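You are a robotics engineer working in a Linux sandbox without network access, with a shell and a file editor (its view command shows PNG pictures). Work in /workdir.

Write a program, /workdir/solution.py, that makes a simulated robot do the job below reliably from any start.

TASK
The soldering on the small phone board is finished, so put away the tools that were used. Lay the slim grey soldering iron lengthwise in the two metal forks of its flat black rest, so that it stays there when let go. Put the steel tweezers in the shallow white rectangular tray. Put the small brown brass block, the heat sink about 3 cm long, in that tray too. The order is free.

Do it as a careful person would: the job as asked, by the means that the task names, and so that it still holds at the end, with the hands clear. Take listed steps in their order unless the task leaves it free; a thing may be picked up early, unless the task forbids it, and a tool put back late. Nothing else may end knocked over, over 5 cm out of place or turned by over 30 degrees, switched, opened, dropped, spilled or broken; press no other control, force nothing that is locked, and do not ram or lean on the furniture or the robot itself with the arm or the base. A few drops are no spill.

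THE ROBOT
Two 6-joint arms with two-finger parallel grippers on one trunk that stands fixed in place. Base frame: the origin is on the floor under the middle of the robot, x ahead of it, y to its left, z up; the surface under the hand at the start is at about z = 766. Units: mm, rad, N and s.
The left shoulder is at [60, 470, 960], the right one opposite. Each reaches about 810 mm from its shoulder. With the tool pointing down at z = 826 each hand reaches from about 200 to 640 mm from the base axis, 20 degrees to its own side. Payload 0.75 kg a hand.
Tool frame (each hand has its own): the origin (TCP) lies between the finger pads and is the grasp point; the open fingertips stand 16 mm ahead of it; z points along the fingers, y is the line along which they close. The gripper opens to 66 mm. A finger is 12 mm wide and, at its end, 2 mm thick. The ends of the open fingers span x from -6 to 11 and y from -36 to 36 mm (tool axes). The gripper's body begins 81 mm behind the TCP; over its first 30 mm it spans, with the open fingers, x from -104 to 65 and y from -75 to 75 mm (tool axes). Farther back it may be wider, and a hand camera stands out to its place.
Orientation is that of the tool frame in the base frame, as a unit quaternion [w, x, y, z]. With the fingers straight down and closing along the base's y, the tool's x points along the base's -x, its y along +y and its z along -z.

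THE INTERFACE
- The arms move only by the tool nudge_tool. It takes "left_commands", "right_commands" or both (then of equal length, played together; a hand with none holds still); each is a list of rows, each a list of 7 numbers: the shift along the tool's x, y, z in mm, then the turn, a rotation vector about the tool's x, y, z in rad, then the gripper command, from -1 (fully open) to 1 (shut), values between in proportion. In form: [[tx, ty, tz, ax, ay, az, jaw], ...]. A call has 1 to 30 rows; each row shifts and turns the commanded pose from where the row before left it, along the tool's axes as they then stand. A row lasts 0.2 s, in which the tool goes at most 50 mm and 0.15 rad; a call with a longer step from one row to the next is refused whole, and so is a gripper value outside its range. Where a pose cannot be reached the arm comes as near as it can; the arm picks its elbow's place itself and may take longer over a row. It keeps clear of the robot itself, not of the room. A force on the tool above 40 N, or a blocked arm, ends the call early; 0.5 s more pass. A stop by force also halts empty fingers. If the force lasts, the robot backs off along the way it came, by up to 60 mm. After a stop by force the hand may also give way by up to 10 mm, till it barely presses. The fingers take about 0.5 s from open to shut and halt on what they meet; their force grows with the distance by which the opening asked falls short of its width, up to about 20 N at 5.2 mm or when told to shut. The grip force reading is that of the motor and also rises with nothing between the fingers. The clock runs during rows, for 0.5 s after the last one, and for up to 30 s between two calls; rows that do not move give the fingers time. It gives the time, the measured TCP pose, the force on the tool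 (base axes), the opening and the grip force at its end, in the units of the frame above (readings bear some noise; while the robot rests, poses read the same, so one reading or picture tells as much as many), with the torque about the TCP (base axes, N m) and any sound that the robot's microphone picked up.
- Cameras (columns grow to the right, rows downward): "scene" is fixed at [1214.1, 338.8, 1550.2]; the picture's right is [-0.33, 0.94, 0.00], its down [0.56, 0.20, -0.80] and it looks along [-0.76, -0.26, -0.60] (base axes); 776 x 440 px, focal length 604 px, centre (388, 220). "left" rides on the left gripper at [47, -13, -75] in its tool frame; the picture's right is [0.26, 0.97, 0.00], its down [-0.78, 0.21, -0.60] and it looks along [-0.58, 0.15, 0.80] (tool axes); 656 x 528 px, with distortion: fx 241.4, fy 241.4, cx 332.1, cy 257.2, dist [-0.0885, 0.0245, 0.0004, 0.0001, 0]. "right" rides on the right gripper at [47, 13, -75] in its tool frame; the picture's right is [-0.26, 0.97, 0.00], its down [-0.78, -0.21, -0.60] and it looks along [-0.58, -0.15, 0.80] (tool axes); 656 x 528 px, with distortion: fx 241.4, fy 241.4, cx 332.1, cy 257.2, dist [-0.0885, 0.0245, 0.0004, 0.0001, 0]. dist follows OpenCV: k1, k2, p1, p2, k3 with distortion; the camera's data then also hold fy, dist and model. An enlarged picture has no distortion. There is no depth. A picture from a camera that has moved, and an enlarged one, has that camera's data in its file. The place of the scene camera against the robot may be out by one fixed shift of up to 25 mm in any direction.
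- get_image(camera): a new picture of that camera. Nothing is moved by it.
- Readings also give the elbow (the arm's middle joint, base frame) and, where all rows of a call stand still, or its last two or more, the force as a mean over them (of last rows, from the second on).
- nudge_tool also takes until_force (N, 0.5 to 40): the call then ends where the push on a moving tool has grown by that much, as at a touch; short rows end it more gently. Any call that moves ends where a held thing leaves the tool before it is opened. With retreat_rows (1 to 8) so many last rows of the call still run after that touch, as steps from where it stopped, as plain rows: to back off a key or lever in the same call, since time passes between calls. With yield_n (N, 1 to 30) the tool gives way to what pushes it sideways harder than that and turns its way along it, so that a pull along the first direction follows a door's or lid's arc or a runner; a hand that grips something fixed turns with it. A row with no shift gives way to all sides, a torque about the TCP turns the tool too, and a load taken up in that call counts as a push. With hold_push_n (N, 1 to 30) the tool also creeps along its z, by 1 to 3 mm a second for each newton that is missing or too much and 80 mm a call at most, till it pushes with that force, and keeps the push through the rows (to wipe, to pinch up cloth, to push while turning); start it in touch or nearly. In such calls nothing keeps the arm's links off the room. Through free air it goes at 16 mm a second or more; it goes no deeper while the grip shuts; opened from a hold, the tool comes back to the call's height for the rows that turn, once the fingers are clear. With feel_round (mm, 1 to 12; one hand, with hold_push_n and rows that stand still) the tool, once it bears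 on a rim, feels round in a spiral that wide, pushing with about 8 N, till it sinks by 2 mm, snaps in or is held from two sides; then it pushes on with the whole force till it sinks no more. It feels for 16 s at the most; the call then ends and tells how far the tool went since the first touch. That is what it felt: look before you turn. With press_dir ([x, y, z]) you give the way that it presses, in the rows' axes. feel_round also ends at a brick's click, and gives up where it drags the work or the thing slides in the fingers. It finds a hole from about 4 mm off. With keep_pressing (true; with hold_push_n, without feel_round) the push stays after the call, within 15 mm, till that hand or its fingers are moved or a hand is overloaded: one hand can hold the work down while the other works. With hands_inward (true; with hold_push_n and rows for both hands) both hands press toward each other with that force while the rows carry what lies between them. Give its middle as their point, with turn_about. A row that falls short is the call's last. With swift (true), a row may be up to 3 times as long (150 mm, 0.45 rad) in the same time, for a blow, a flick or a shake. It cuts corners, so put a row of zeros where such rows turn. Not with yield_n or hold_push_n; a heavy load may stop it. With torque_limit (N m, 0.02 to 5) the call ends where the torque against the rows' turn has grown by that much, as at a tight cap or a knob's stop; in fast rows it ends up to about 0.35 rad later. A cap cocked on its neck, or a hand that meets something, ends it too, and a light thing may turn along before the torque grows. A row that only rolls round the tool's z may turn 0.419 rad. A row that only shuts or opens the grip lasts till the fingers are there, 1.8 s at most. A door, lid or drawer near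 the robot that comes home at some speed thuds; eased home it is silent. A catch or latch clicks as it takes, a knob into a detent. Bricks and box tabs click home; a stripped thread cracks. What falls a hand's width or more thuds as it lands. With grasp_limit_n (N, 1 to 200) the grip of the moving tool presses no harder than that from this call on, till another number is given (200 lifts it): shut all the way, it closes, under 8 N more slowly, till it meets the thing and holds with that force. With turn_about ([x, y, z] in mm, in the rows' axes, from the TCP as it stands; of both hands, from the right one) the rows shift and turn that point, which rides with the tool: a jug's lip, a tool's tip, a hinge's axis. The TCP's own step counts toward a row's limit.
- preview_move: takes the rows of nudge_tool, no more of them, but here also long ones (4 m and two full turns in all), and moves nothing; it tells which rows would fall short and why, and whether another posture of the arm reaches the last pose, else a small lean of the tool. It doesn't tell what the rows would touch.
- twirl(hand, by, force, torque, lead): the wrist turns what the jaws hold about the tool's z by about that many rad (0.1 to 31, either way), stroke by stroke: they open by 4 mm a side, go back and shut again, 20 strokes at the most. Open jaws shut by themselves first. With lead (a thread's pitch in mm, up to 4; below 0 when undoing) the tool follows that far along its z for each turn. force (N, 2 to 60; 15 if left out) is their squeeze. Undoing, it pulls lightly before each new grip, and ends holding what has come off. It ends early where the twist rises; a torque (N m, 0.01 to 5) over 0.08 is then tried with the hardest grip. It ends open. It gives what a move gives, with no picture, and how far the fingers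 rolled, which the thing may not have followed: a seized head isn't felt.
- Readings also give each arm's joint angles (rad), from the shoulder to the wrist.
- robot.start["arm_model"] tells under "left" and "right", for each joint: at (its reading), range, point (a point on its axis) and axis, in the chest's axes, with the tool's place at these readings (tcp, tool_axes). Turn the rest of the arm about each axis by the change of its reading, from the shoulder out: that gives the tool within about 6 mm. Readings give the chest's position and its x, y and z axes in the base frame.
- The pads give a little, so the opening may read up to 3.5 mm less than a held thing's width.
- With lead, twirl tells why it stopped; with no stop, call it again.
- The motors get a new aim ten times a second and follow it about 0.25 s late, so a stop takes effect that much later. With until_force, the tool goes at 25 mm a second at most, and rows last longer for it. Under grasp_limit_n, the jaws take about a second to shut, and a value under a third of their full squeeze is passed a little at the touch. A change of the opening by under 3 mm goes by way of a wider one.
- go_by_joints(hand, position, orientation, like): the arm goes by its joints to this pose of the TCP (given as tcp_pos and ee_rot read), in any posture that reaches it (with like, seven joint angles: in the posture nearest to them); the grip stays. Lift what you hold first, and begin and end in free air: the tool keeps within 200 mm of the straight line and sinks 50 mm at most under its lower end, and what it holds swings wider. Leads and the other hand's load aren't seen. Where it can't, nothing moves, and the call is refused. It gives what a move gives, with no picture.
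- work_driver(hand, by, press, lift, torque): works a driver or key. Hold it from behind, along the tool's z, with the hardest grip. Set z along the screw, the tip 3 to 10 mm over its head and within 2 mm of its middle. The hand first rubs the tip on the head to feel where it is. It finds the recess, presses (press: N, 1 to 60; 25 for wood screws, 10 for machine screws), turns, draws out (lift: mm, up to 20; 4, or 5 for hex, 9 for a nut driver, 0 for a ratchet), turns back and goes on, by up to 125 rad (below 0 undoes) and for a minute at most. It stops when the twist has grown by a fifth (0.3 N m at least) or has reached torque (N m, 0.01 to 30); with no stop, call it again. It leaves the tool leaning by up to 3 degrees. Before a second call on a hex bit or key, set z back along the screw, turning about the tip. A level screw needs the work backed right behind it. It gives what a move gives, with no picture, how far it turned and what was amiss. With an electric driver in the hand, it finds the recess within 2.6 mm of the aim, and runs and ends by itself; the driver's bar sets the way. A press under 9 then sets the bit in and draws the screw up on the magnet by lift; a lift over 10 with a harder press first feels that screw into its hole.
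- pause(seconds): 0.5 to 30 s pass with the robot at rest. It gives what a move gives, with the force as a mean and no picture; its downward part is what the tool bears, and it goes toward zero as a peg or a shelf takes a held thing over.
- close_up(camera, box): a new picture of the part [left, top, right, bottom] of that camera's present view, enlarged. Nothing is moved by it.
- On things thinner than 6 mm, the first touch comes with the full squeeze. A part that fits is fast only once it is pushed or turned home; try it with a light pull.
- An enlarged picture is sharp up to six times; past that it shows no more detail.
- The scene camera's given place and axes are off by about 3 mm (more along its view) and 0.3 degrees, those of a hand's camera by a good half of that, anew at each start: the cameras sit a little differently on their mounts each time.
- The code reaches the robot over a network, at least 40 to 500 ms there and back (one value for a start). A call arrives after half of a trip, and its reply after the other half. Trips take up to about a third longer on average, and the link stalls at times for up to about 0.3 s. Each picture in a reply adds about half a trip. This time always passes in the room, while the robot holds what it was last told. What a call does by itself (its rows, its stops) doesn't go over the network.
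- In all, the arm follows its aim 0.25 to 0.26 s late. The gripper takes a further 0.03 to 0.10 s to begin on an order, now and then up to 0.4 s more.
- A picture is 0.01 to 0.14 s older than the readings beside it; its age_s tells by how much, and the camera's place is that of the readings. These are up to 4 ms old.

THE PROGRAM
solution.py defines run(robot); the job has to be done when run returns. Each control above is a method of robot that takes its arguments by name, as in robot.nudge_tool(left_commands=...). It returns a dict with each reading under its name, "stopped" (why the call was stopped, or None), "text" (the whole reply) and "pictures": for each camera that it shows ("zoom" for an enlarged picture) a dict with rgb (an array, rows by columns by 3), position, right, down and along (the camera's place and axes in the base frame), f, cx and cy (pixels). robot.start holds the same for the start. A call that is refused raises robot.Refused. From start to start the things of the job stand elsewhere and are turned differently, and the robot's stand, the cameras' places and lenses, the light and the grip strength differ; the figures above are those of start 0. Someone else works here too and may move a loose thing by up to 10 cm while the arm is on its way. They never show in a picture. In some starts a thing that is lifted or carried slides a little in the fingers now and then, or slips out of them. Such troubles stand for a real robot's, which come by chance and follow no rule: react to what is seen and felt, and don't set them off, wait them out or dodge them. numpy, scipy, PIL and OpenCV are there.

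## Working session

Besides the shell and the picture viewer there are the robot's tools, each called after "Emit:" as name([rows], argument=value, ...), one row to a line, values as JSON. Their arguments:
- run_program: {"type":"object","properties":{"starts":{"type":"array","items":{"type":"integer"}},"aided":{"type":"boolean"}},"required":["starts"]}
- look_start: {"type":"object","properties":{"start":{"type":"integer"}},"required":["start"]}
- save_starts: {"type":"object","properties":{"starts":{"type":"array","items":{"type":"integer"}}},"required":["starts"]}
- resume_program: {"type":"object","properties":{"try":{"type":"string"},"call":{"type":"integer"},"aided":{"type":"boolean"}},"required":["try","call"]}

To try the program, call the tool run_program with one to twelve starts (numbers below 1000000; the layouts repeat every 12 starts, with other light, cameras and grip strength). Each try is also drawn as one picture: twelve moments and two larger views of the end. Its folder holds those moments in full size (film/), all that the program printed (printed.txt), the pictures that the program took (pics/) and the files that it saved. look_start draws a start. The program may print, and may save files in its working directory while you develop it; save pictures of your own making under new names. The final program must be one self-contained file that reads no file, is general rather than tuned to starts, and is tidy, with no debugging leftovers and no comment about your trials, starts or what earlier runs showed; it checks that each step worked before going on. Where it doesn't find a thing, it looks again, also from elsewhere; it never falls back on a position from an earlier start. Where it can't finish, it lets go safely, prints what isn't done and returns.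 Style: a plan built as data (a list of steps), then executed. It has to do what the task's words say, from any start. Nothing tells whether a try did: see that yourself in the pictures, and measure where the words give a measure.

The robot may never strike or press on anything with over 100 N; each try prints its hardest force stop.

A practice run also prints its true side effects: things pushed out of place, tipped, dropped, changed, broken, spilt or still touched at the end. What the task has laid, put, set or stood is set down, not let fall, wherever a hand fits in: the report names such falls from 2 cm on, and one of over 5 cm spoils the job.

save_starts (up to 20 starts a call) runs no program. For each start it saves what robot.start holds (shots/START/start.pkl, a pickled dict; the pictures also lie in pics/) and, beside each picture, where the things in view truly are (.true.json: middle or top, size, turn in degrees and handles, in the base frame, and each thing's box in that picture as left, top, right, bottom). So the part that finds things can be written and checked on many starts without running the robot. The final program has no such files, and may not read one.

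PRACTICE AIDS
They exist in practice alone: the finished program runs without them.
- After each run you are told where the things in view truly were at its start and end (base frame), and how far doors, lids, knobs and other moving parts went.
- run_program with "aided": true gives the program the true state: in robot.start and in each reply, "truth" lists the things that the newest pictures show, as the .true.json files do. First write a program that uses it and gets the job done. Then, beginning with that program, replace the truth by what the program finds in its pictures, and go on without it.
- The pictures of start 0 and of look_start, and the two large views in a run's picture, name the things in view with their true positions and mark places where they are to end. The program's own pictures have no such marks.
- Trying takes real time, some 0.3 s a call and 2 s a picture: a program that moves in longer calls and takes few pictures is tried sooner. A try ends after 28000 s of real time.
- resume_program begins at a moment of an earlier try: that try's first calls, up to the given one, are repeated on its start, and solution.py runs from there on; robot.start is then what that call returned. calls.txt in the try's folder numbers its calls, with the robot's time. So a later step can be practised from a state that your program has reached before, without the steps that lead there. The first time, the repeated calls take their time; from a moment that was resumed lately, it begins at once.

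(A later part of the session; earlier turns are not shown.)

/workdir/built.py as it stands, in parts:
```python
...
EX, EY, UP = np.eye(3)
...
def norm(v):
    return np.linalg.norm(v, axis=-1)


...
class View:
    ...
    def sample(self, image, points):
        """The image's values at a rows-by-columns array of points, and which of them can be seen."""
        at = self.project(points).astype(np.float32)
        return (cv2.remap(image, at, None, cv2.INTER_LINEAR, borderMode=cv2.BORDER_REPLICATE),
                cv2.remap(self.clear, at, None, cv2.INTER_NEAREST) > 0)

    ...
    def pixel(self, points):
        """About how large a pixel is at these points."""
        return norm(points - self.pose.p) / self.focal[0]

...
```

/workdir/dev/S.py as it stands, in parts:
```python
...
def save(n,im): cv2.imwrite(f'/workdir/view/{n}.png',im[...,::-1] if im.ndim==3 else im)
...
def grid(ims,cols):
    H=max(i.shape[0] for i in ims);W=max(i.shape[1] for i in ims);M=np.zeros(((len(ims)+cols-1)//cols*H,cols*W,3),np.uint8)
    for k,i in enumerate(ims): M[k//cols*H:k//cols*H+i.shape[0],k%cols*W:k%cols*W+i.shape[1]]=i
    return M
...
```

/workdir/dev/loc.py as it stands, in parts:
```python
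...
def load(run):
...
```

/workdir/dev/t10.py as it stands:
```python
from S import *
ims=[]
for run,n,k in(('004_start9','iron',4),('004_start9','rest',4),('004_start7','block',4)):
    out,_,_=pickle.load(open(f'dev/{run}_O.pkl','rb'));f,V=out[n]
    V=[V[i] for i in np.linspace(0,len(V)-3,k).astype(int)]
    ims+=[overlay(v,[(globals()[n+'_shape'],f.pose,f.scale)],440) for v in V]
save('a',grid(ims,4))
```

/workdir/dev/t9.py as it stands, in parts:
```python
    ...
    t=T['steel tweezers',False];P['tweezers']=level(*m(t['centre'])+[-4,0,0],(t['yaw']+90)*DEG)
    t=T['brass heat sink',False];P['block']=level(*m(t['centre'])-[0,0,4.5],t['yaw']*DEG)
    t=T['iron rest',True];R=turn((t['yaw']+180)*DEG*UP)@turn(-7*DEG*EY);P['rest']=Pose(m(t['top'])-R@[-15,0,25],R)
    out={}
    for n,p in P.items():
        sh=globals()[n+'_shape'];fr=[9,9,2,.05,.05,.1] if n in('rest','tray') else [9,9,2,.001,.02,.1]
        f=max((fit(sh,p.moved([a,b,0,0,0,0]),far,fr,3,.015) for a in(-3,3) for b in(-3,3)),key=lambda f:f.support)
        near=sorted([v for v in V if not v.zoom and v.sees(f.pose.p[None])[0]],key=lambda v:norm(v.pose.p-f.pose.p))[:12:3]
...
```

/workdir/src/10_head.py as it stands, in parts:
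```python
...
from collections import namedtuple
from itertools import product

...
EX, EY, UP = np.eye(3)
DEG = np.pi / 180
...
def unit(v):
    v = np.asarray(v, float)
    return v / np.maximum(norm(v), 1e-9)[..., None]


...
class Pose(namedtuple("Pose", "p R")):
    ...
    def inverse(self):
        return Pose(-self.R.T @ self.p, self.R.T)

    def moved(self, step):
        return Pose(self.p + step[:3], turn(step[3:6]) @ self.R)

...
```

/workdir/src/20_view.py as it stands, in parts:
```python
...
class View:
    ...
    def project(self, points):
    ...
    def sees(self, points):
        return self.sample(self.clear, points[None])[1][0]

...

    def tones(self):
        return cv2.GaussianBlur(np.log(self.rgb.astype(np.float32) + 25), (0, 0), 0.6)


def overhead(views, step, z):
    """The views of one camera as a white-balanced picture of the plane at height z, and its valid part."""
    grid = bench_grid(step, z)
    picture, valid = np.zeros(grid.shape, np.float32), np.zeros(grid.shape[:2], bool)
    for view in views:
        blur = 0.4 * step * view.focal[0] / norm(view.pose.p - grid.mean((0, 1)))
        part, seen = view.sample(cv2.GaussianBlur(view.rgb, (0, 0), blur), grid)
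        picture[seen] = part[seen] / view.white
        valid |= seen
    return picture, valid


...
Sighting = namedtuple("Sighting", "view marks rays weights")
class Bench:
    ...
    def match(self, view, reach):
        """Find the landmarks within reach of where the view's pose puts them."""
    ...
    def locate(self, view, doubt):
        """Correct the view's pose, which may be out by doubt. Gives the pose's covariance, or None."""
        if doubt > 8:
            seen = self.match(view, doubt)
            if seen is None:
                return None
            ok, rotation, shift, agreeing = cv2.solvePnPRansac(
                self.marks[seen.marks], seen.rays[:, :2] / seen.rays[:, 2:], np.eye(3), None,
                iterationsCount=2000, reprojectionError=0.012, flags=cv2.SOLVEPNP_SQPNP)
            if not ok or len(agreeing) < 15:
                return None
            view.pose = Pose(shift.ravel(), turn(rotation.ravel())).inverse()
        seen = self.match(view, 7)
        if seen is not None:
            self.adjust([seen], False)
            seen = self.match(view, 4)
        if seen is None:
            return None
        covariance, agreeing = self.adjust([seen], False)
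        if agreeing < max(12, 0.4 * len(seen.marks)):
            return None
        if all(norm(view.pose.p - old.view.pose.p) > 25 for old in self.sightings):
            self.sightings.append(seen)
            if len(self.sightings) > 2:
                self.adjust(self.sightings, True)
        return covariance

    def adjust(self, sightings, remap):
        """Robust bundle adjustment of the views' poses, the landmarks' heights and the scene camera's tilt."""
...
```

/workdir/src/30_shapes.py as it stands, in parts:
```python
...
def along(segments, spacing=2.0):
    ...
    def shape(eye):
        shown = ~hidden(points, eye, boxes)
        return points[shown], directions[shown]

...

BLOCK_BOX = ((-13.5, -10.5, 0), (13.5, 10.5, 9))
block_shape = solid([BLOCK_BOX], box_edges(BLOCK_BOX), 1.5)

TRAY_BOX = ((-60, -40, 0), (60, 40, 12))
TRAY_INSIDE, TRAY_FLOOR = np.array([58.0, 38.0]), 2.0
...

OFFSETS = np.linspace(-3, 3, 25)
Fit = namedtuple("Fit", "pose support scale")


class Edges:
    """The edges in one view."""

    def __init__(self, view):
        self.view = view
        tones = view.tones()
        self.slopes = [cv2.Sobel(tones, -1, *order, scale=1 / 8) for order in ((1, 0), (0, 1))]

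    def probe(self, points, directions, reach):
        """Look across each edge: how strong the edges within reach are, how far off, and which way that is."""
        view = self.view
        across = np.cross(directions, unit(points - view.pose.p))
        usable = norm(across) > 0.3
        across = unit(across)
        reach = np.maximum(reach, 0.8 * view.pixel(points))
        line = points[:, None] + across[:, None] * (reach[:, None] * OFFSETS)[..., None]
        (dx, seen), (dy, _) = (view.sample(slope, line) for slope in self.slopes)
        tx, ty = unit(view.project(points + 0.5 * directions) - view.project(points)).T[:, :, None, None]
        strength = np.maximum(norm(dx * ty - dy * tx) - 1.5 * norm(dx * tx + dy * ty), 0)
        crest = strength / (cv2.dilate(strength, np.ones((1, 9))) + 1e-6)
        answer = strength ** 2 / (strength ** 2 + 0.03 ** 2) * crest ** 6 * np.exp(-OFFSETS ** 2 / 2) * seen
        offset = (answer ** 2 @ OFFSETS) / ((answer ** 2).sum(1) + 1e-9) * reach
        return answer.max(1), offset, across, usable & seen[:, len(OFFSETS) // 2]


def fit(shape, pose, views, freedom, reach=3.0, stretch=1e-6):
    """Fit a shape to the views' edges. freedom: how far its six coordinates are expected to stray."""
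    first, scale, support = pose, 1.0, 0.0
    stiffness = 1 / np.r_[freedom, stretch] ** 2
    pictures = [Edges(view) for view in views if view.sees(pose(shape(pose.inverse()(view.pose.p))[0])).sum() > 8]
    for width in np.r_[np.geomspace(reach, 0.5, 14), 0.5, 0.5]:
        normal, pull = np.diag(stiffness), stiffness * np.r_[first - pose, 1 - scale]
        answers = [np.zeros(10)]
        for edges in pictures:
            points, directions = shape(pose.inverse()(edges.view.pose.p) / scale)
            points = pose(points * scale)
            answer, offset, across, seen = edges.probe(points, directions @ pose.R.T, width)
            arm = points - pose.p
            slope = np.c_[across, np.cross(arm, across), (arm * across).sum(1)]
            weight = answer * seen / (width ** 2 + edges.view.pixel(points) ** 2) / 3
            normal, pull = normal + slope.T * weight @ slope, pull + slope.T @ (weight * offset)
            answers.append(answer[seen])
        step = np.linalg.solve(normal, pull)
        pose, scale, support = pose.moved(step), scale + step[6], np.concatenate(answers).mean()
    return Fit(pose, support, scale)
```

View /workdir/start0/pics/000_scene.png

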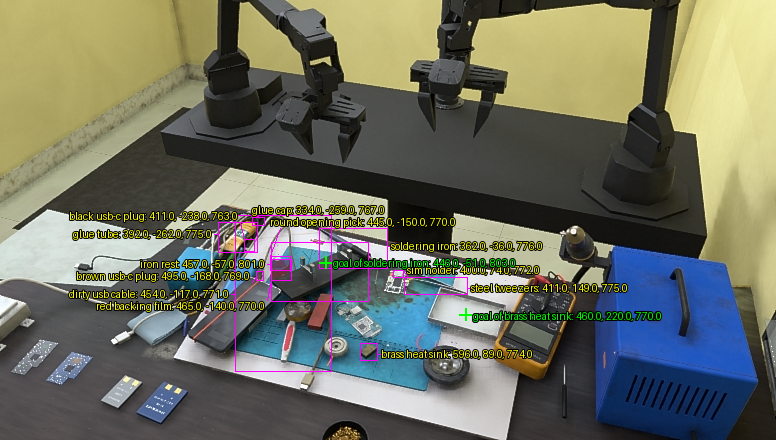

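```bash
cd /workdir && cat dev/loc.py dev/t11.py solution.py
```

```text
from base import *
import copy,time
Z=769.5
def feat(rgb):
    g=np.log(rgb.astype(np.float32)@np.float32([.2,.45,.35])+20)
    return g
class Map:
    def __init__(s,cams,res=.5):
        s.x0,s.y0,s.res=250,-300,res
        ref=np.zeros((1000,1400,3),np.uint8);OK=np.zeros((1000,1400),bool)
        for c in cams:
            o,ok=c.ortho(250,750,-300,400,res);ref[ok]=o[ok];OK|=ok
        s.rgb=ref;s.g=feat(ref)
        g=cv2.GaussianBlur(s.g,(0,0),1.5)
        m=cv2.erode(OK.astype(np.uint8),np.ones((41,41)),borderValue=0)
        e=cv2.cornerMinEigenVal(g,17)*m
        pk=(e==cv2.dilate(e,np.ones((15,15))))&(e>1e-5)
        r,gg,b=[ref[...,i].astype(float) for i in range(3)]
        mat=cv2.blur(((gg>1.15*r)&(b>r)).astype(np.float32),(33,33))
        s.ij=np.argwhere(pk);s.P=np.c_[s.ij*res+[s.x0,s.y0],np.full(len(s.ij),Z)]
        s.mat=mat[pk]
        s.pyr=[cv2.GaussianBlur(s.g,(0,0),k) for k in(.7,1.4,2.5)]
    def match(s,cam,search,half=14):
        u=cam.proj(s.P);d=s.P-cam.pos;dist=np.linalg.norm(d,axis=1)
        h,w=cam.rgb.shape[:2]
        vis=(u[:,0]>8)&(u[:,0]<w-8)&(u[:,1]>8)&(u[:,1]<h-8)&(-d[:,2]/dist>.45)
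        g=cv2.GaussianBlur(feat(cam.rgb),(0,0),.6);n=half+search
        off=np.stack(np.meshgrid(np.arange(-n,n+1),np.arange(-n,n+1),indexing='ij')+(np.zeros((2*n+1,)*2),),-1)*s.res
        out=[]
        for k in np.flatnonzero(vis):
            uu=cam.proj(s.P[k]+off).astype(np.float32)
            pat=cv2.remap(g,uu,None,cv2.INTER_LINEAR)
            px=dist[k]/cam.f/s.res;lv=0 if px<1.2 else 1 if px<2.4 else 2
            i,j=s.ij[k];t=s.pyr[lv][i-half:i+half+1,j-half:j+half+1]
            c=cv2.matchTemplate(pat,t,cv2.TM_CCOEFF_NORMED)
            a,b=np.unravel_index(c.argmax(),c.shape)
            if c[a,b]<.8 or min(a,b)==0 or max(a,b)==2*search: continue
            gr=np.array([c[a+1,b]-c[a-1,b],c[a,b+1]-c[a,b-1]])/2
            hx=(c[a+1,b+1]+c[a-1,b-1]-c[a+1,b-1]-c[a-1,b+1])/4
            H=np.array([[c[a+1,b]+c[a-1,b]-2*c[a,b],hx],[hx,c[a,b+1]+c[a,b-1]-2*c[a,b]]])
            if np.linalg.det(H)<=0: continue
            dd=(np.array([a,b])-search-np.clip(np.linalg.solve(H,gr),-1,1))*s.res
            out.append([k,*cam.proj(s.P[k]+[*dd,0]),c[a,b]])
        return np.array(out).reshape(-1,4)
def moved(cam,x):
    c=copy.copy(cam);c.pos=cam.pos+x[:3];c.R=Rot.from_rotvec(x[3:]).as_matrix()@cam.R;return c
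def localize(M,cam):
    for it,search in enumerate((60,12,6)):
        m=M.match(cam,search);k=m[:,0].astype(int);P=M.P[k]
        if len(m)<8: return None,m
        if it==0:
            Km=np.array([[cam.f,0,cam.c[0]],[0,cam.f,cam.c[1]],[0,0,1]])
            ok,rv,tv,inl=cv2.solvePnPRansac(P,m[:,1:3].copy(),Km,cam.d,reprojectionError=4,iterationsCount=1000,flags=cv2.SOLVEPNP_AP3P)
            if not ok: return None,m
            m=m[inl[:,0]];P=P[inl[:,0]]
        r=least_squares(lambda x:(moved(cam,x).proj(P)-m[:,1:3]).ravel(),np.zeros(6),loss='linear' if it==0 else 'cauchy',f_scale=.7,x_scale=[1,1,1,.01,.01,.01])
        cam=moved(cam,r.x)
    return cam,m
def load(run):
    L=pickle.load(open(f'runs/{run}/log.pkl','rb'))
    tiles=[Cam(e[1]['pictures']['zoom']) for e in L if e[0]=='tile']
    M=Map(tiles);V=[]
    for e in L:
        if e[0]=='move': r=e[4]
        if e[0]=='pic':
            h=e[1];c0=Cam(e[2]['pictures'][h]);c,m=localize(M,c0)
            if c is not None and len(m)>12: V.append(dict(h=h,c0=c0,c=c,m=m,r=r))
    return L,tiles,M,V
def ba(M,V,eye):
    from scipy.sparse import lil_matrix
    P0=M.P.copy();ray=(P0-eye)/(P0-eye)[:,2:];nv=len(V);n=len(P0)
    def f(x):
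        P=P0+ray*x[6*nv:,None]
        return np.concatenate([(moved(v['c'],x[6*i:6*i+6]*[1,1,1,.01,.01,.01]).proj(P[v['m'][:,0].astype(int)])-v['m'][:,1:3]).ravel() for i,v in enumerate(V)]+[(P[:,2]-Z)*np.where(M.mat>.85,1,.03)])
    x=np.zeros(6*nv+n);S=lil_matrix((len(f(x)),len(x)));o=0
    for i,v in enumerate(V):
        k=np.repeat(v['m'][:,0].astype(int),2);S[o:o+len(k),6*i:6*i+6]=1;S[o+np.arange(len(k)),6*nv+k]=1;o+=len(k)
    S[o+np.arange(n),6*nv+np.arange(n)]=1
    r=least_squares(f,x,jac_sparsity=S,loss='soft_l1',f_scale=.5,max_nfev=40)
    r=least_squares(f,r.x,jac_sparsity=S,loss='cauchy',f_scale=.5,max_nfev=40)
    for i,v in enumerate(V): v['cb']=moved(v['c'],r.x[6*i:6*i+6]*[1,1,1,.01,.01,.01])
    print('BA med res',np.median(abs(r.fun[:o])))
    return r.x[6*nv:]
if __name__=='__main__':
  import sys
  for run in sys.argv[1:]:
    t=time.time();L,tiles,M,V=load(run);print(len(M.P),time.time()-t)
    H=ba(M,V,tiles[0].pos)
    pickle.dump(V,open(f'dev/{run}_V.pkl','wb'))
    if len(sys.argv)>2: continue
    for v in V:
        h=v['h'];c0=v['c0'];tc=c0.R.T@(np.array(v['r'][h+'_tcp_pos'])-c0.pos)
        E=lambda c:c.pos+c.R@tc-v['r'][h+'_tcp_pos']
        print(h[0],np.round(v['r'][h+'_tcp_pos']),len(v['m']),E(v['cb']).round(1),np.degrees(Rot.from_matrix(v['cb'].R@c0.R.T).as_rotvec()).round(1),(E(v['c'])-E(v['cb'])).round(1))
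    im=M.rgb.copy();cnt=np.bincount(np.concatenate([v['m'][:,0].astype(int) for v in V]),minlength=len(H))
    for (i,j),hh,c in zip(M.ij,H,cnt):
        if c>=3: cv2.putText(im,f'{hh:.0f}',(int(j)-4,int(i)+4),0,.4,(255,0,0),1)
    save('a',im[60:860,180:1300])
from S import *
for run in('004_start9','004_start2'):
    out,tiles,V=pickle.load(open(f'dev/{run}_O.pkl','rb'))
    for v in [v for v in V if v.zoom]:
        print(v.h,v.read.p,(v.pose-v.read)*[1,1,1,57,57,57],v.focal,v.centre,[f"{n} {fit(globals()[n+'_shape'],f.pose,[v],[1e-4]*6,.5).support:.2f}" for n,(f,_) in out.items()])
import numpy as np, pickle
from scipy.spatial.transform import Rotation as Rot
def proj(p,X):
    d=np.array(X,float)-p['position']
    return np.stack([p['cx']+p['f']*(d@p['right'])/(d@p['along']),p['cy']+p['f']*(d@p['down'])/(d@p['along'])],-1)
def qm(q): return Rot.from_quat([q[1],q[2],q[3],q[0]]).as_matrix()
def down(psi,tilt=0): return Rot.from_euler('z',psi,degrees=True).as_matrix()@Rot.from_euler('y',-tilt,degrees=True).as_matrix()@np.diag([-1.,1,-1])
def run(robot):
    s=robot.start
    log=[('start',s)]
    T={(t['name'],'top' in t):t for t in s['truth']}
    cmd={h:[np.array(s[h+'_tcp_pos']),qm(s[h+'_ee_rot'])] for h in('left','right')}
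    f=open('out.txt','w')
    def move(h,p,R,jaw=-1,step=25,extra=0,**kw):
        p0,R0=cmd[h]; p=np.array(p,float)
        rv=Rot.from_matrix(R0.T@R).as_rotvec()
        n=int(max(1,np.ceil(np.linalg.norm(p-p0)/step),np.ceil(np.linalg.norm(rv)/.12)))
        rows=[]
        for i in range(n):
            Ri=R0@Rot.from_rotvec(rv*i/n).as_matrix()
            rows.append([*map(float,Ri.T@(p-p0)/n),*map(float,rv/n),jaw])
        rows+=[[0,0,0,0,0,0,jaw]]*extra
        r=robot.nudge_tool(**{h+'_commands':rows},**kw)
        cmd[h]=[p,R]
        print(h,r['clock'],'cmd',p.round(1),'err',(r[h+'_tcp_pos']-p).round(1),'rot',np.degrees(Rot.from_matrix(qm(r[h+'_ee_rot'])@R.T).as_rotvec()).round(1),'F',r[h+'_ft_force'],r[h+'_opening'],r['stopped'],file=f)
        log.append(('move',h,p,R,r))
        return r
    def pic(h): log.append(('pic',h,robot.get_image(camera=h)))
    for h,y in(('left',230),('right',-230)):
        move(h,[*cmd[h][0][:2],max(1060,cmd[h][0][2])],cmd[h][1])
        move(h,[250,y,1060],down(0))
    p=s['pictures']['scene']
    tray=np.array(T['parts tray',True]['top']); o=tray-[460,220,770]
    U=proj(p,np.array([[x,y,770] for x in(290,690) for y in(-200,310)])+o)
    lo=np.maximum(U.min(0),0);hi=np.minimum(U.max(0),[776,440])
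    w,hh=776/3,440/3
    for x in np.linspace(lo[0],hi[0]-w,int(np.ceil((hi[0]-lo[0])/w))):
        for y in np.linspace(lo[1],hi[1]-hh,int(np.ceil((hi[1]-lo[1])/hh))):
            log.append(('tile',robot.close_up(camera='scene',box=[float(x),float(y),float(x+w),float(y+hh)])))

    def zoom(h,box,tag='zoom'): log.append((tag,h,robot.close_up(camera=h,box=box)))
    rng=np.random.default_rng(int(s['left_tcp_pos'][0]*10))
    for h,c,a in(('right',[335,20,850],90),('left',[340,170,850],-90)):
        c=np.array(c)+o
        for x in(370,450,530):
            move(h,[x,-70 if h=='right' else 130,980],down(0)); pic(h)
            zoom(h,[60,0,388,264]); zoom(h,[268,0,596,264])
        move(h,c+[0,0,60],down(a))
        for j in(-1,-.3,.3,.8,1):
            move(h,c,down(a),j,extra=3); zoom(h,[222,120,442,297],'tips')
        move(h,c,down(a),0,extra=3)
        u=proj(p,c+[0,0,30]); zoom('scene',[u[0]-110,u[1]-62,u[0]+110,u[1]+62],'hand')
        move(h,c+[0,0,20],down(0),0,extra=3)
        u=proj(p,c+[0,0,50]); zoom('scene',[u[0]-110,u[1]-62,u[0]+110,u[1]+62],'hand')
        for c,a,tl in ((([380,-30,870],60,0),([450,-30,885],-30,0)) if h=='right' else (([430,140,830],83,0),([560,100,840],-35,20))):
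            c=np.array(c)+o
            move(h,c+[0,0,30],down(a,tl))
            for i in range(10):
                move(h,c+rng.uniform(-12,12,3),Rot.from_rotvec(rng.uniform(-.06,.06,3)).as_matrix()@down(a,tl),step=10); pic(h)
        move(h,cmd[h][0]+[-30,0,80],down(0))
        move(h,[250,230 if h=='left' else -230,1060],down(0))
    pickle.dump(log,open('log.pkl','wb'))
```

```bash
cd /workdir && python3 - <<'E'
s=open('src/20_view.py').read()
old=s[s.index("        if doubt > 8:\n"):s.index("        if all(norm(view.pose.p - old")]
new='''        guess = view.pose
        for reach in (doubt, 7, 4) if doubt > 7 else (7, 4):
            seen = self.match(view, reach)
            if seen and reach > 7:
                agreeing = cv2.solvePnPRansac(
                    self.marks[seen.marks], seen.rays[:, :2] / seen.rays[:, 2:], np.eye(3), None,
                    iterationsCount=3000, reprojectionError=0.014, confidence=0.9999, flags=cv2.SOLVEPNP_AP3P)[3]
                seen = agreeing is not None and len(agreeing) >= 10 and Sighting(
                    view, *(part[agreeing[:, 0]] for part in seen[1:]))
            if seen:
                covariance, agreeing = self.adjust([seen], False)
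            change = view.pose - guess
            if not seen or norm(change[:3]) > 10 + 1.5 * doubt or norm(change[3:]) > 0.05 + 0.005 * doubt:
                view.pose = guess
                return None
        if agreeing < max(12, 0.4 * len(seen.marks)):
            view.pose = guess
            return None
'''
s=s.replace(old,new)
open('src/20_view.py','w').write(s)
E
rm dev/*_O.pkl; (python3 dev/t5.py 004_start9 004_start6 003_start0 > /tmp/a.txt 2>&1 & python3 dev/t5.py 004_start7 004_start2 003_start5; wait; cat /tmp/a.txt)
```

```text
004_start7 668 55 bad 1 t 1.3 86.7 tilt [-0.16  0.41  0.  ] [ 2  8 21 12  7 17 17 36 76 48 16 14  7 23  9  5] [0.63 0.7  0.55 0.16 0.24 0.1 ]
004_start2 1066 58 bad 0 t 1.1 142.9 tilt [ 0.04 -0.75 -0.  ] [  7   9  10  20  17  12  28  51 324  84  41  27  20  14   7   8] [0.41 0.51 0.32 0.14 0.13 0.09]
003_start5 483 19 bad 0 t 1.2 40.3 tilt [0.13 0.37 0.  ] [  9  16   7  12  13  13  10  45 116  40  15  12  20  16  15   7] [0.65 0.48 0.46 0.12 0.2  0.1 ]
004_start9 757 58 bad 0 t 1.2 89.4 tilt [-0.05  0.01  0.  ] [  3  20  25  23  11  18  31  27  39 102  21  15   9  17  18   4] [0.43 0.62 0.42 0.15 0.15 0.08]
004_start6 1062 58 bad 0 t 1.1 156.1 tilt [0.21 0.48 0.  ] [  5   8  23  37  22  44  43  38 215 109  56  18  16  16  24  15] [0.39 0.5  0.31 0.12 0.12 0.08]
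003_start0 759 19 bad 0 t 1.2 52.5 tilt [ 0.14 -0.37  0.  ] [  9   2   5   6  23  21  32  46 204  49  34  17  25   9   6   7] [0.63 0.66 0.45 0.14 0.14 0.1 ]
```

```bash
cd /workdir && python3 dev/t9.py && python3 dev/t10.py
```

```text
004_start9 tray [-0.01 -0.01  0.43  0.02  0.25 -0.05] 0.82 1.0203 767.9 [-2.06 -0.22]
004_start9 iron [-0.35  2.31  0.52 -0.01 -7.17  1.78] 0.7 0.9777 776.6 [ 3.15 -6.46]
004_start9 tweezers [-0.92 -0.1  -0.43  0.02 -0.5  -0.62] 0.81 1.0006 774.7 [-0.08  0.49]
004_start9 block [-1.16  0.16  0.27  0.02  0.34  7.59] 0.51 0.9897 769.9 [ 0.04 -0.34]
004_start9 rest [-2.53  2.65 -1.63  3.93 -1.58  0.59] 0.53 1.0087 779.1 [6.39 4.22]
004_start6 tray [ 0.06 -0.02  0.06 -0.16  0.47 -0.07] 0.83 1.0158 768.8 [-1.64 -0.17]
004_start6 iron [ 1.12  0.51  0.01  0.03 -5.67 -0.31] 0.68 0.9787 776.1 [ 2.27 -5.22]
004_start6 tweezers [-0.61 -0.52 -0.53  0.01 -0.19 -0.41] 0.82 0.9989 774.5 [-0.03  0.19]
004_start6 block [ 3.05 -2.53 -1.37  0.06  0.35 13.34] 0.46 0.9768 768.2 [ 0.28 -0.22]
004_start6 rest [-1.61  1.48 -2.96  4.43 -1.46  0.46] 0.53 0.9982 778.5 [6.27 4.63]
004_start7 tray [ 0.73  0.75 -1.7  -0.32  0.49 -0.22] 0.73 1.0241 768.0 [-1.73  0.12]
004_start7 iron [-1.61 -0.37 -1.1  -0.   -4.81  2.48] 0.52 1.0131 775.0 [ 2.02 -4.39]
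004_start7 tweezers [-0.51 -0.58 -0.13  0.04 -0.28 -0.55] 0.72 1.0022 775.0 [-0.08  0.27]
004_start7 block [ 1.79 -0.8  -0.43 -0.1  -3.16  6.75] 0.53 0.9343 769.1 [-0.71  3.09]
004_start7 rest [-0.45  0.3  -2.01  5.62 -0.54  0.5 ] 0.46 1.0211 778.6 [4.64 5.17]
004_start2 tray [ 0.45 -0.15  0.92 -2.02  0.9   0.18] 0.8 1.0015 767.5 [-2.   -0.92]
004_start2 iron [ 0.46 -1.38 -1.2  -0.04 -5.49  1.96] 0.57 0.9784 774.8 [ 2.38 -4.96]
004_start2 tweezers [-0.7  -1.35 -1.63 -0.   -0.65  0.48] 0.78 0.9843 773.3 [-0.08  0.65]
004_start2 block [ 2.01  2.04  1.9  -0.03 -0.92 14.28] 0.49 0.9569 771.4 [ 0.66 -0.64]
004_start2 rest [-0.82 -0.91 -2.7   2.42 -1.82 -0.1 ] 0.49 0.9911 777.1 [7.38 3.02]
```

View /workdir/view/a.png

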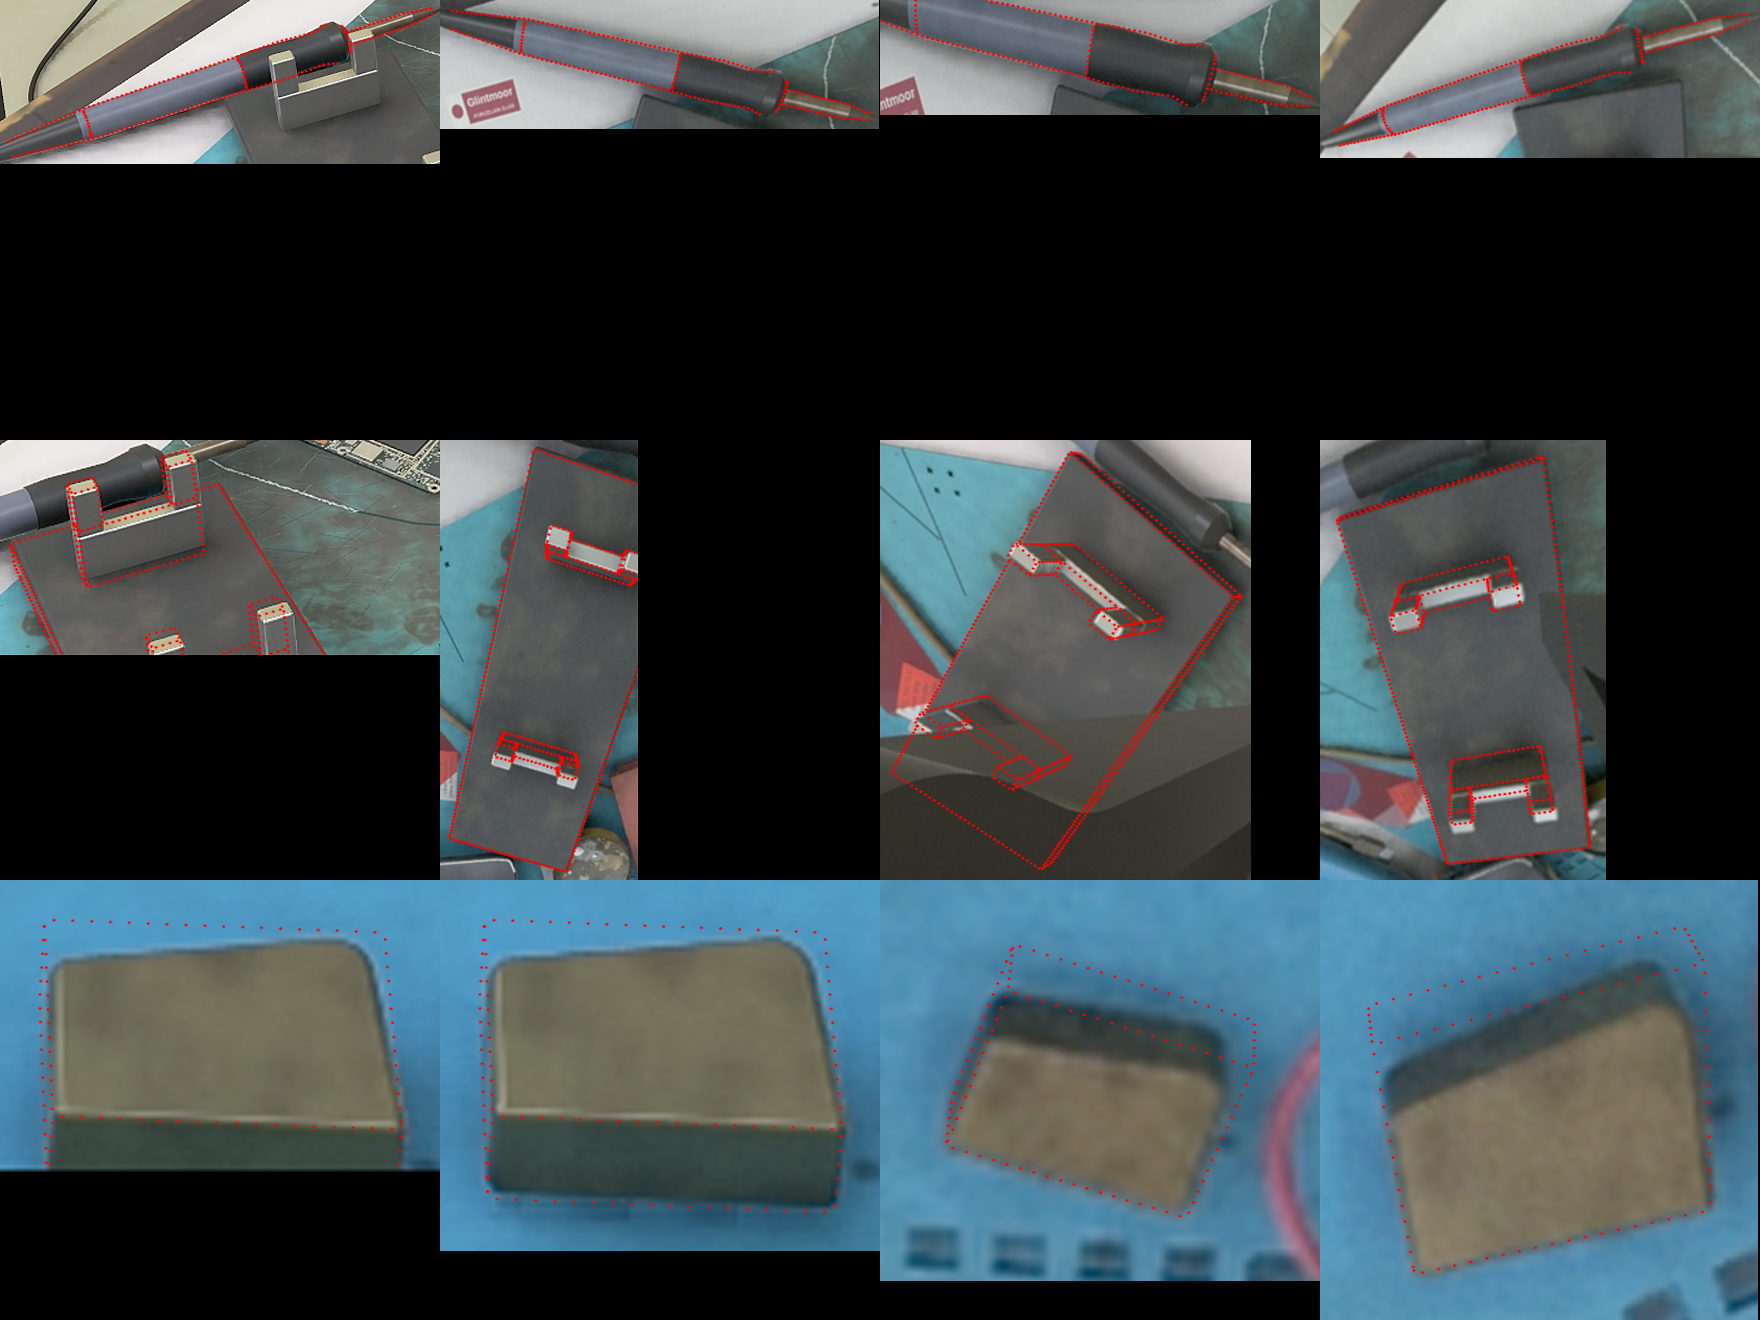

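```bash
cd /workdir && cat > dev/t12.py <<'E'
from S import *
ims=[]
def rect(v,pose,s,o,u,w,ur,wr,k):
    a,b=np.meshgrid(np.arange(*ur,1/k),np.arange(wr[1],wr[0],-1/k))
    P=pose(s*(np.array(o,float)+a[...,None]*u+b[...,None]*w))
    im=(255*(v.sample(v.rgb,P)[0]/255.)**.7).astype(np.uint8)
    st=5
    for x in range(int(np.ceil(ur[0]/st)*st),ur[1],st):
        for y in range(int(np.ceil(wr[0]/st)*st),wr[1],st):
            cv2.circle(im,(int((x-ur[0])*k),int((wr[1]-y)*k)),2 if x%10==0 and y%10==0 else 1,(255,0,0) if x%50 or y else (255,255,0),-1)
    return im
for run in('004_start9','004_start6','004_start7','004_start2'):
    out,tiles,V=pickle.load(open(f'dev/{run}_O.pkl','rb'));s=out['tray'][0].scale
    f,W=out['block']
    W=sorted(W,key=lambda v:v.pixel(f.pose.p))
    for v in W[:2]+[w for w in W if getattr(w,'zoom',1)==False][:1]: ims.append(rect(v,f.pose,s,(0,0,9*f.scale/s),EX,EY,(-18,18),(-14,14),12))
save('a',grid(ims,3))
E
python3 dev/t12.py
```

```text
(no output)
```

View /workdir/view/a.png

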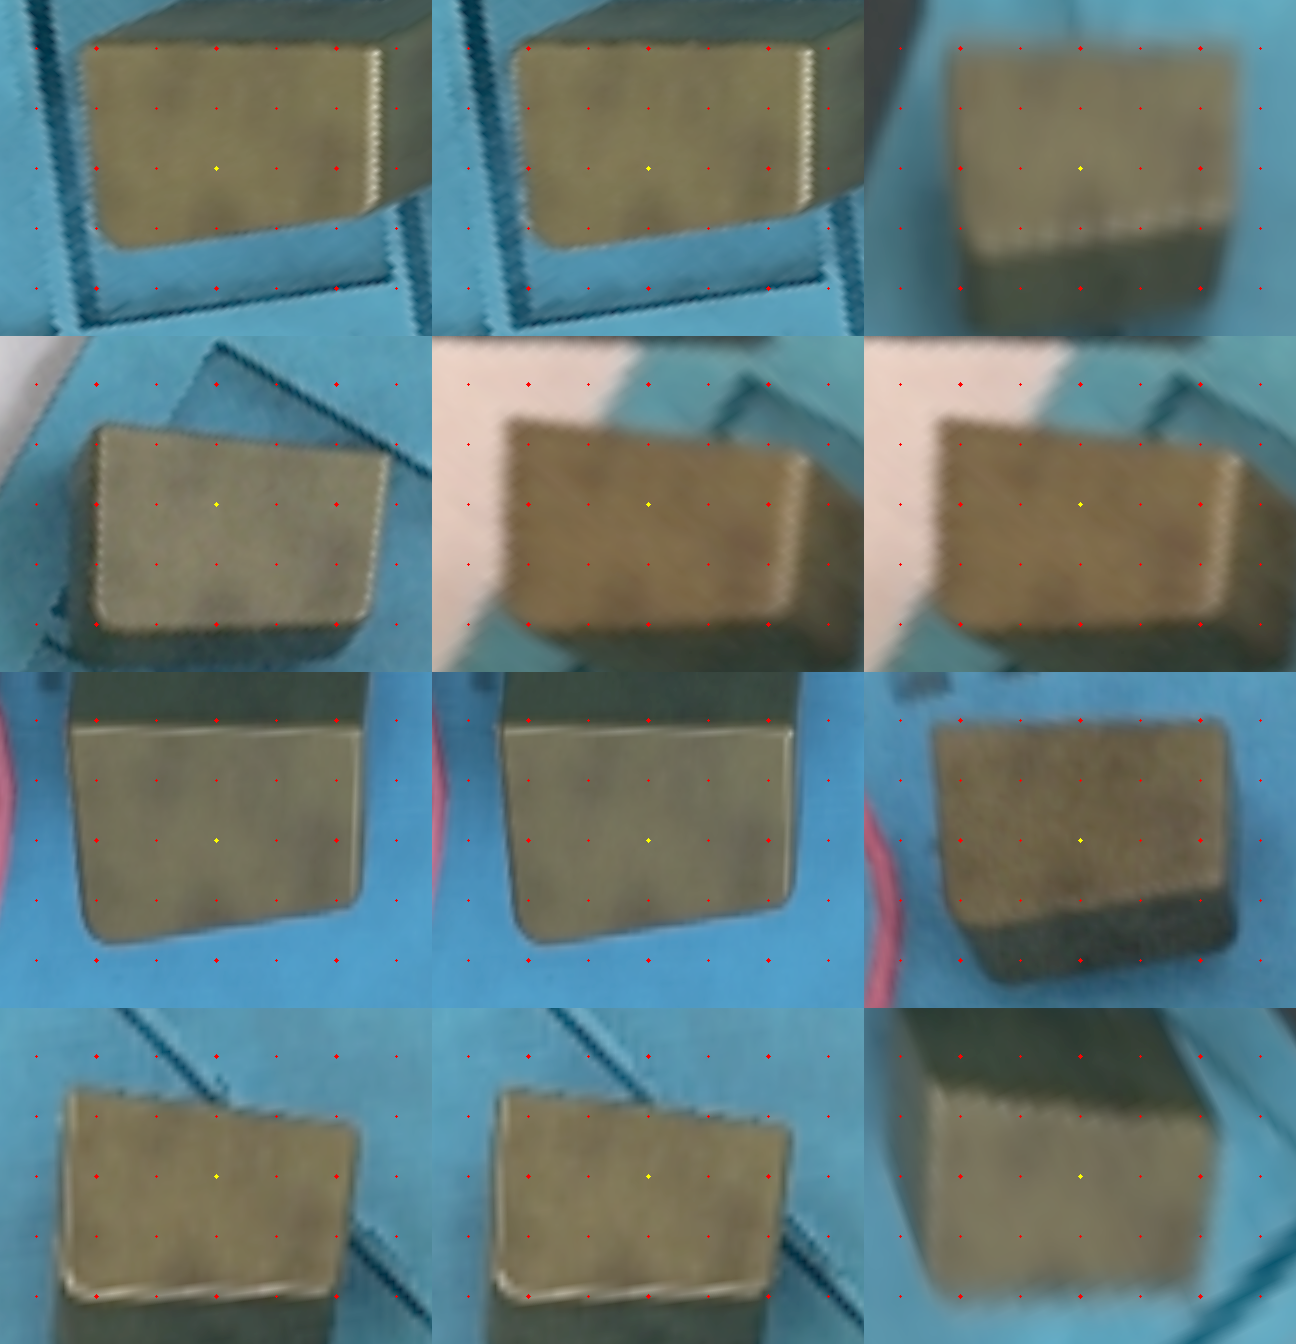

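```bash
cd /workdir && python3 - <<'E'
s=open('src/30_shapes.py').read()
old=s[s.index("BLOCK_BOX = "):s.index("TRAY_BOX = ")]
new='''BLOCK_CORNERS = np.array([(-11.6, 9.4, 0), (-11.5, -9.3, 0), (11.4, -7.5, 0), (13.0, 7.4, 0)])
BLOCK_HEIGHT = 9.0


def block_shape(eye):
    sides = np.stack([BLOCK_CORNERS, np.roll(BLOCK_CORNERS, -1, 0)], 1)
    facing = np.cross(sides[:, 1] - sides[:, 0], eye - sides[:, 0])[:, 2] < 0
    return along(np.vstack([sides + BLOCK_HEIGHT * UP, sides[facing]]), 1.5)


'''
s=s.replace(old,new)
old=s[s.index("def fit("):]
new='''def fit(shape, pose, views, freedom, reach=3.0, stretch=1e-6):
    """Fit a shape to the views' edges. freedom: how far it is expected to stray along and about its own axes."""
    first, scale, support = pose, 1.0, 0.0
    axes = np.eye(7)
    axes[:3, :3] = axes[3:6, 3:6] = pose.R
    stiffness = axes / np.r_[freedom, stretch] ** 2 @ axes.T
    views = [view for view in views if view.sees(pose(shape(pose.inverse()(view.pose.p))[0])).sum() > 8]
    for width in np.r_[np.geomspace(reach, 0.5, 12), 0.5, 0.5]:
        normal, pull = stiffness, stiffness @ np.r_[first - pose, 1 - scale]
        answers = [np.zeros(10)]
        for view in views:
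            points, directions = shape(pose.inverse()(view.pose.p) / scale)
            points = pose(points * scale)
            answer, offset, across, seen = view.probe(points, directions @ pose.R.T, width)
            arm = points - pose.p
            slope = np.c_[across, np.cross(arm, across), (arm * across).sum(1)]
            weight = answer * seen / (width ** 2 + view.pixel(points) ** 2) / 3
            normal, pull = normal + slope.T * weight @ slope, pull + slope.T @ (weight * offset)
            answers.append(answer[seen])
        step = np.linalg.solve(normal, pull)
        pose, scale, support = pose.moved(step), scale + step[6], np.concatenate(answers).mean()
    return Fit(pose, support, scale)


'''
s=s.replace(old,new)
old=s[s.index("class Edges:"):s.index("def fit(")]
s=s.replace(old,'').replace("OFFSETS = np.linspace(-3, 3, 25)\n","")
open('src/30_shapes.py','w').write(s)
s=open('src/20_view.py').read()
old=s[s.index("    def tones(self):"):s.index("def overhead(")]
new='''    @cached_property
    def slopes(self):
        tones = cv2.GaussianBlur(np.log(self.rgb.astype(np.float32) + 25), (0, 0), 0.6)
        return [cv2.Sobel(tones, -1, *order, scale=1 / 8) for order in ((1, 0), (0, 1))]

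    def probe(self, points, directions, reach):
        """Look across each edge: how strong the edges within reach are, how far off, and which way that is."""
        across = np.cross(directions, unit(points - self.pose.p))
        usable = norm(across) > 0.3
        across = unit(across)
        reach = np.maximum(reach, 0.8 * self.pixel(points))
        offsets = np.linspace(-3, 3, 25)
        line = points[:, None] + across[:, None] * (reach[:, None] * offsets)[..., None]
        (dx, seen), (dy, _) = (self.sample(slope, line) for slope in self.slopes)
        tx, ty = unit(self.project(points + 0.5 * directions) - self.project(points)).T[:, :, None, None]
        strength = np.maximum(norm(dx * ty - dy * tx) - 1.5 * norm(dx * tx + dy * ty), 0)
        crest = strength / (cv2.dilate(strength, np.ones((1, 9))) + 1e-6)
        answer = strength ** 2 / (strength ** 2 + 0.03 ** 2) * crest ** 6 * np.exp(-offsets ** 2 / 2) * seen
        offset = (answer ** 2 @ offsets) / ((answer ** 2).sum(1) + 1e-9) * reach
        return answer.max(1), offset, across, usable & seen[:, len(offsets) // 2]


'''
s=s.replace(old,new)
open('src/20_view.py','w').write(s)
s=open('src/10_head.py').read()
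s=s.replace("from itertools","from functools import cached_property\nfrom itertools")
open('src/10_head.py','w').write(s)
s=open('dev/t9.py').read()
s=s.replace("""for a in(-3,3) for b in(-3,3)),key""","""for a in(-3,3) for b in(-3,3) for p in ([p,p.moved([0,0,0,0,0,np.pi])] if n=='block' else [p])),key""").replace("t['yaw']*DEG)\n    t=T['iron rest'","(t['yaw']+10)*DEG)\n    t=T['iron rest'").replace("[9,9,2,.001,.02,.1]","[9,9,2,.001,.04,.1]")
open('dev/t9.py','w').write(s)
E
python3 dev/t9.py
cat > dev/t13.py <<'E'
from S import *
exec(open('dev/t12.py').read().split("for run")[0])
for run in('004_start9','004_start6','004_start2'):
    out,tiles,V=pickle.load(open(f'dev/{run}_O.pkl','rb'));s=out['tray'][0].scale
    f,W=out['iron']
    W=sorted([v for v in V+tiles if v.sees(f.pose(np.array([[-60,0,0],[60,0,0.]]))).all()],key=lambda v:v.pixel(f.pose.p))
    for v in W[:2]:
        w=unit(np.cross(f.pose.inverse()(v.pose.p),EX));ims.append(rect(v,f.pose,s,(0,0,0),EX,w,(-105,100),(-12,12),8))
save('a',grid(ims,1))
E
python3 dev/t13.py
```

```text
Traceback (most recent call last):
  File "/workdir/dev/t9.py", line 33, in <module>
    f=max((fit(sh,p.moved([a,b,0,0,0,0]),far,fr,3,.015) for a in(-3,3) for b in(-3,3) for p in ([p,p.moved([0,0,0,0,0,np.pi])] if n=='block' else [p])),key=lambda f:f.support)
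  File "/workdir/dev/t9.py", line 33, in <genexpr>
    f=max((fit(sh,p.moved([a,b,0,0,0,0]),far,fr,3,.015) for a in(-3,3) for b in(-3,3) for p in ([p,p.moved([0,0,0,0,0,np.pi])] if n=='block' else [p])),key=lambda f:f.support)
                                                                                                                                                   ^
UnboundLocalError: cannot access local variable 'p' where it is not associated with a value
```

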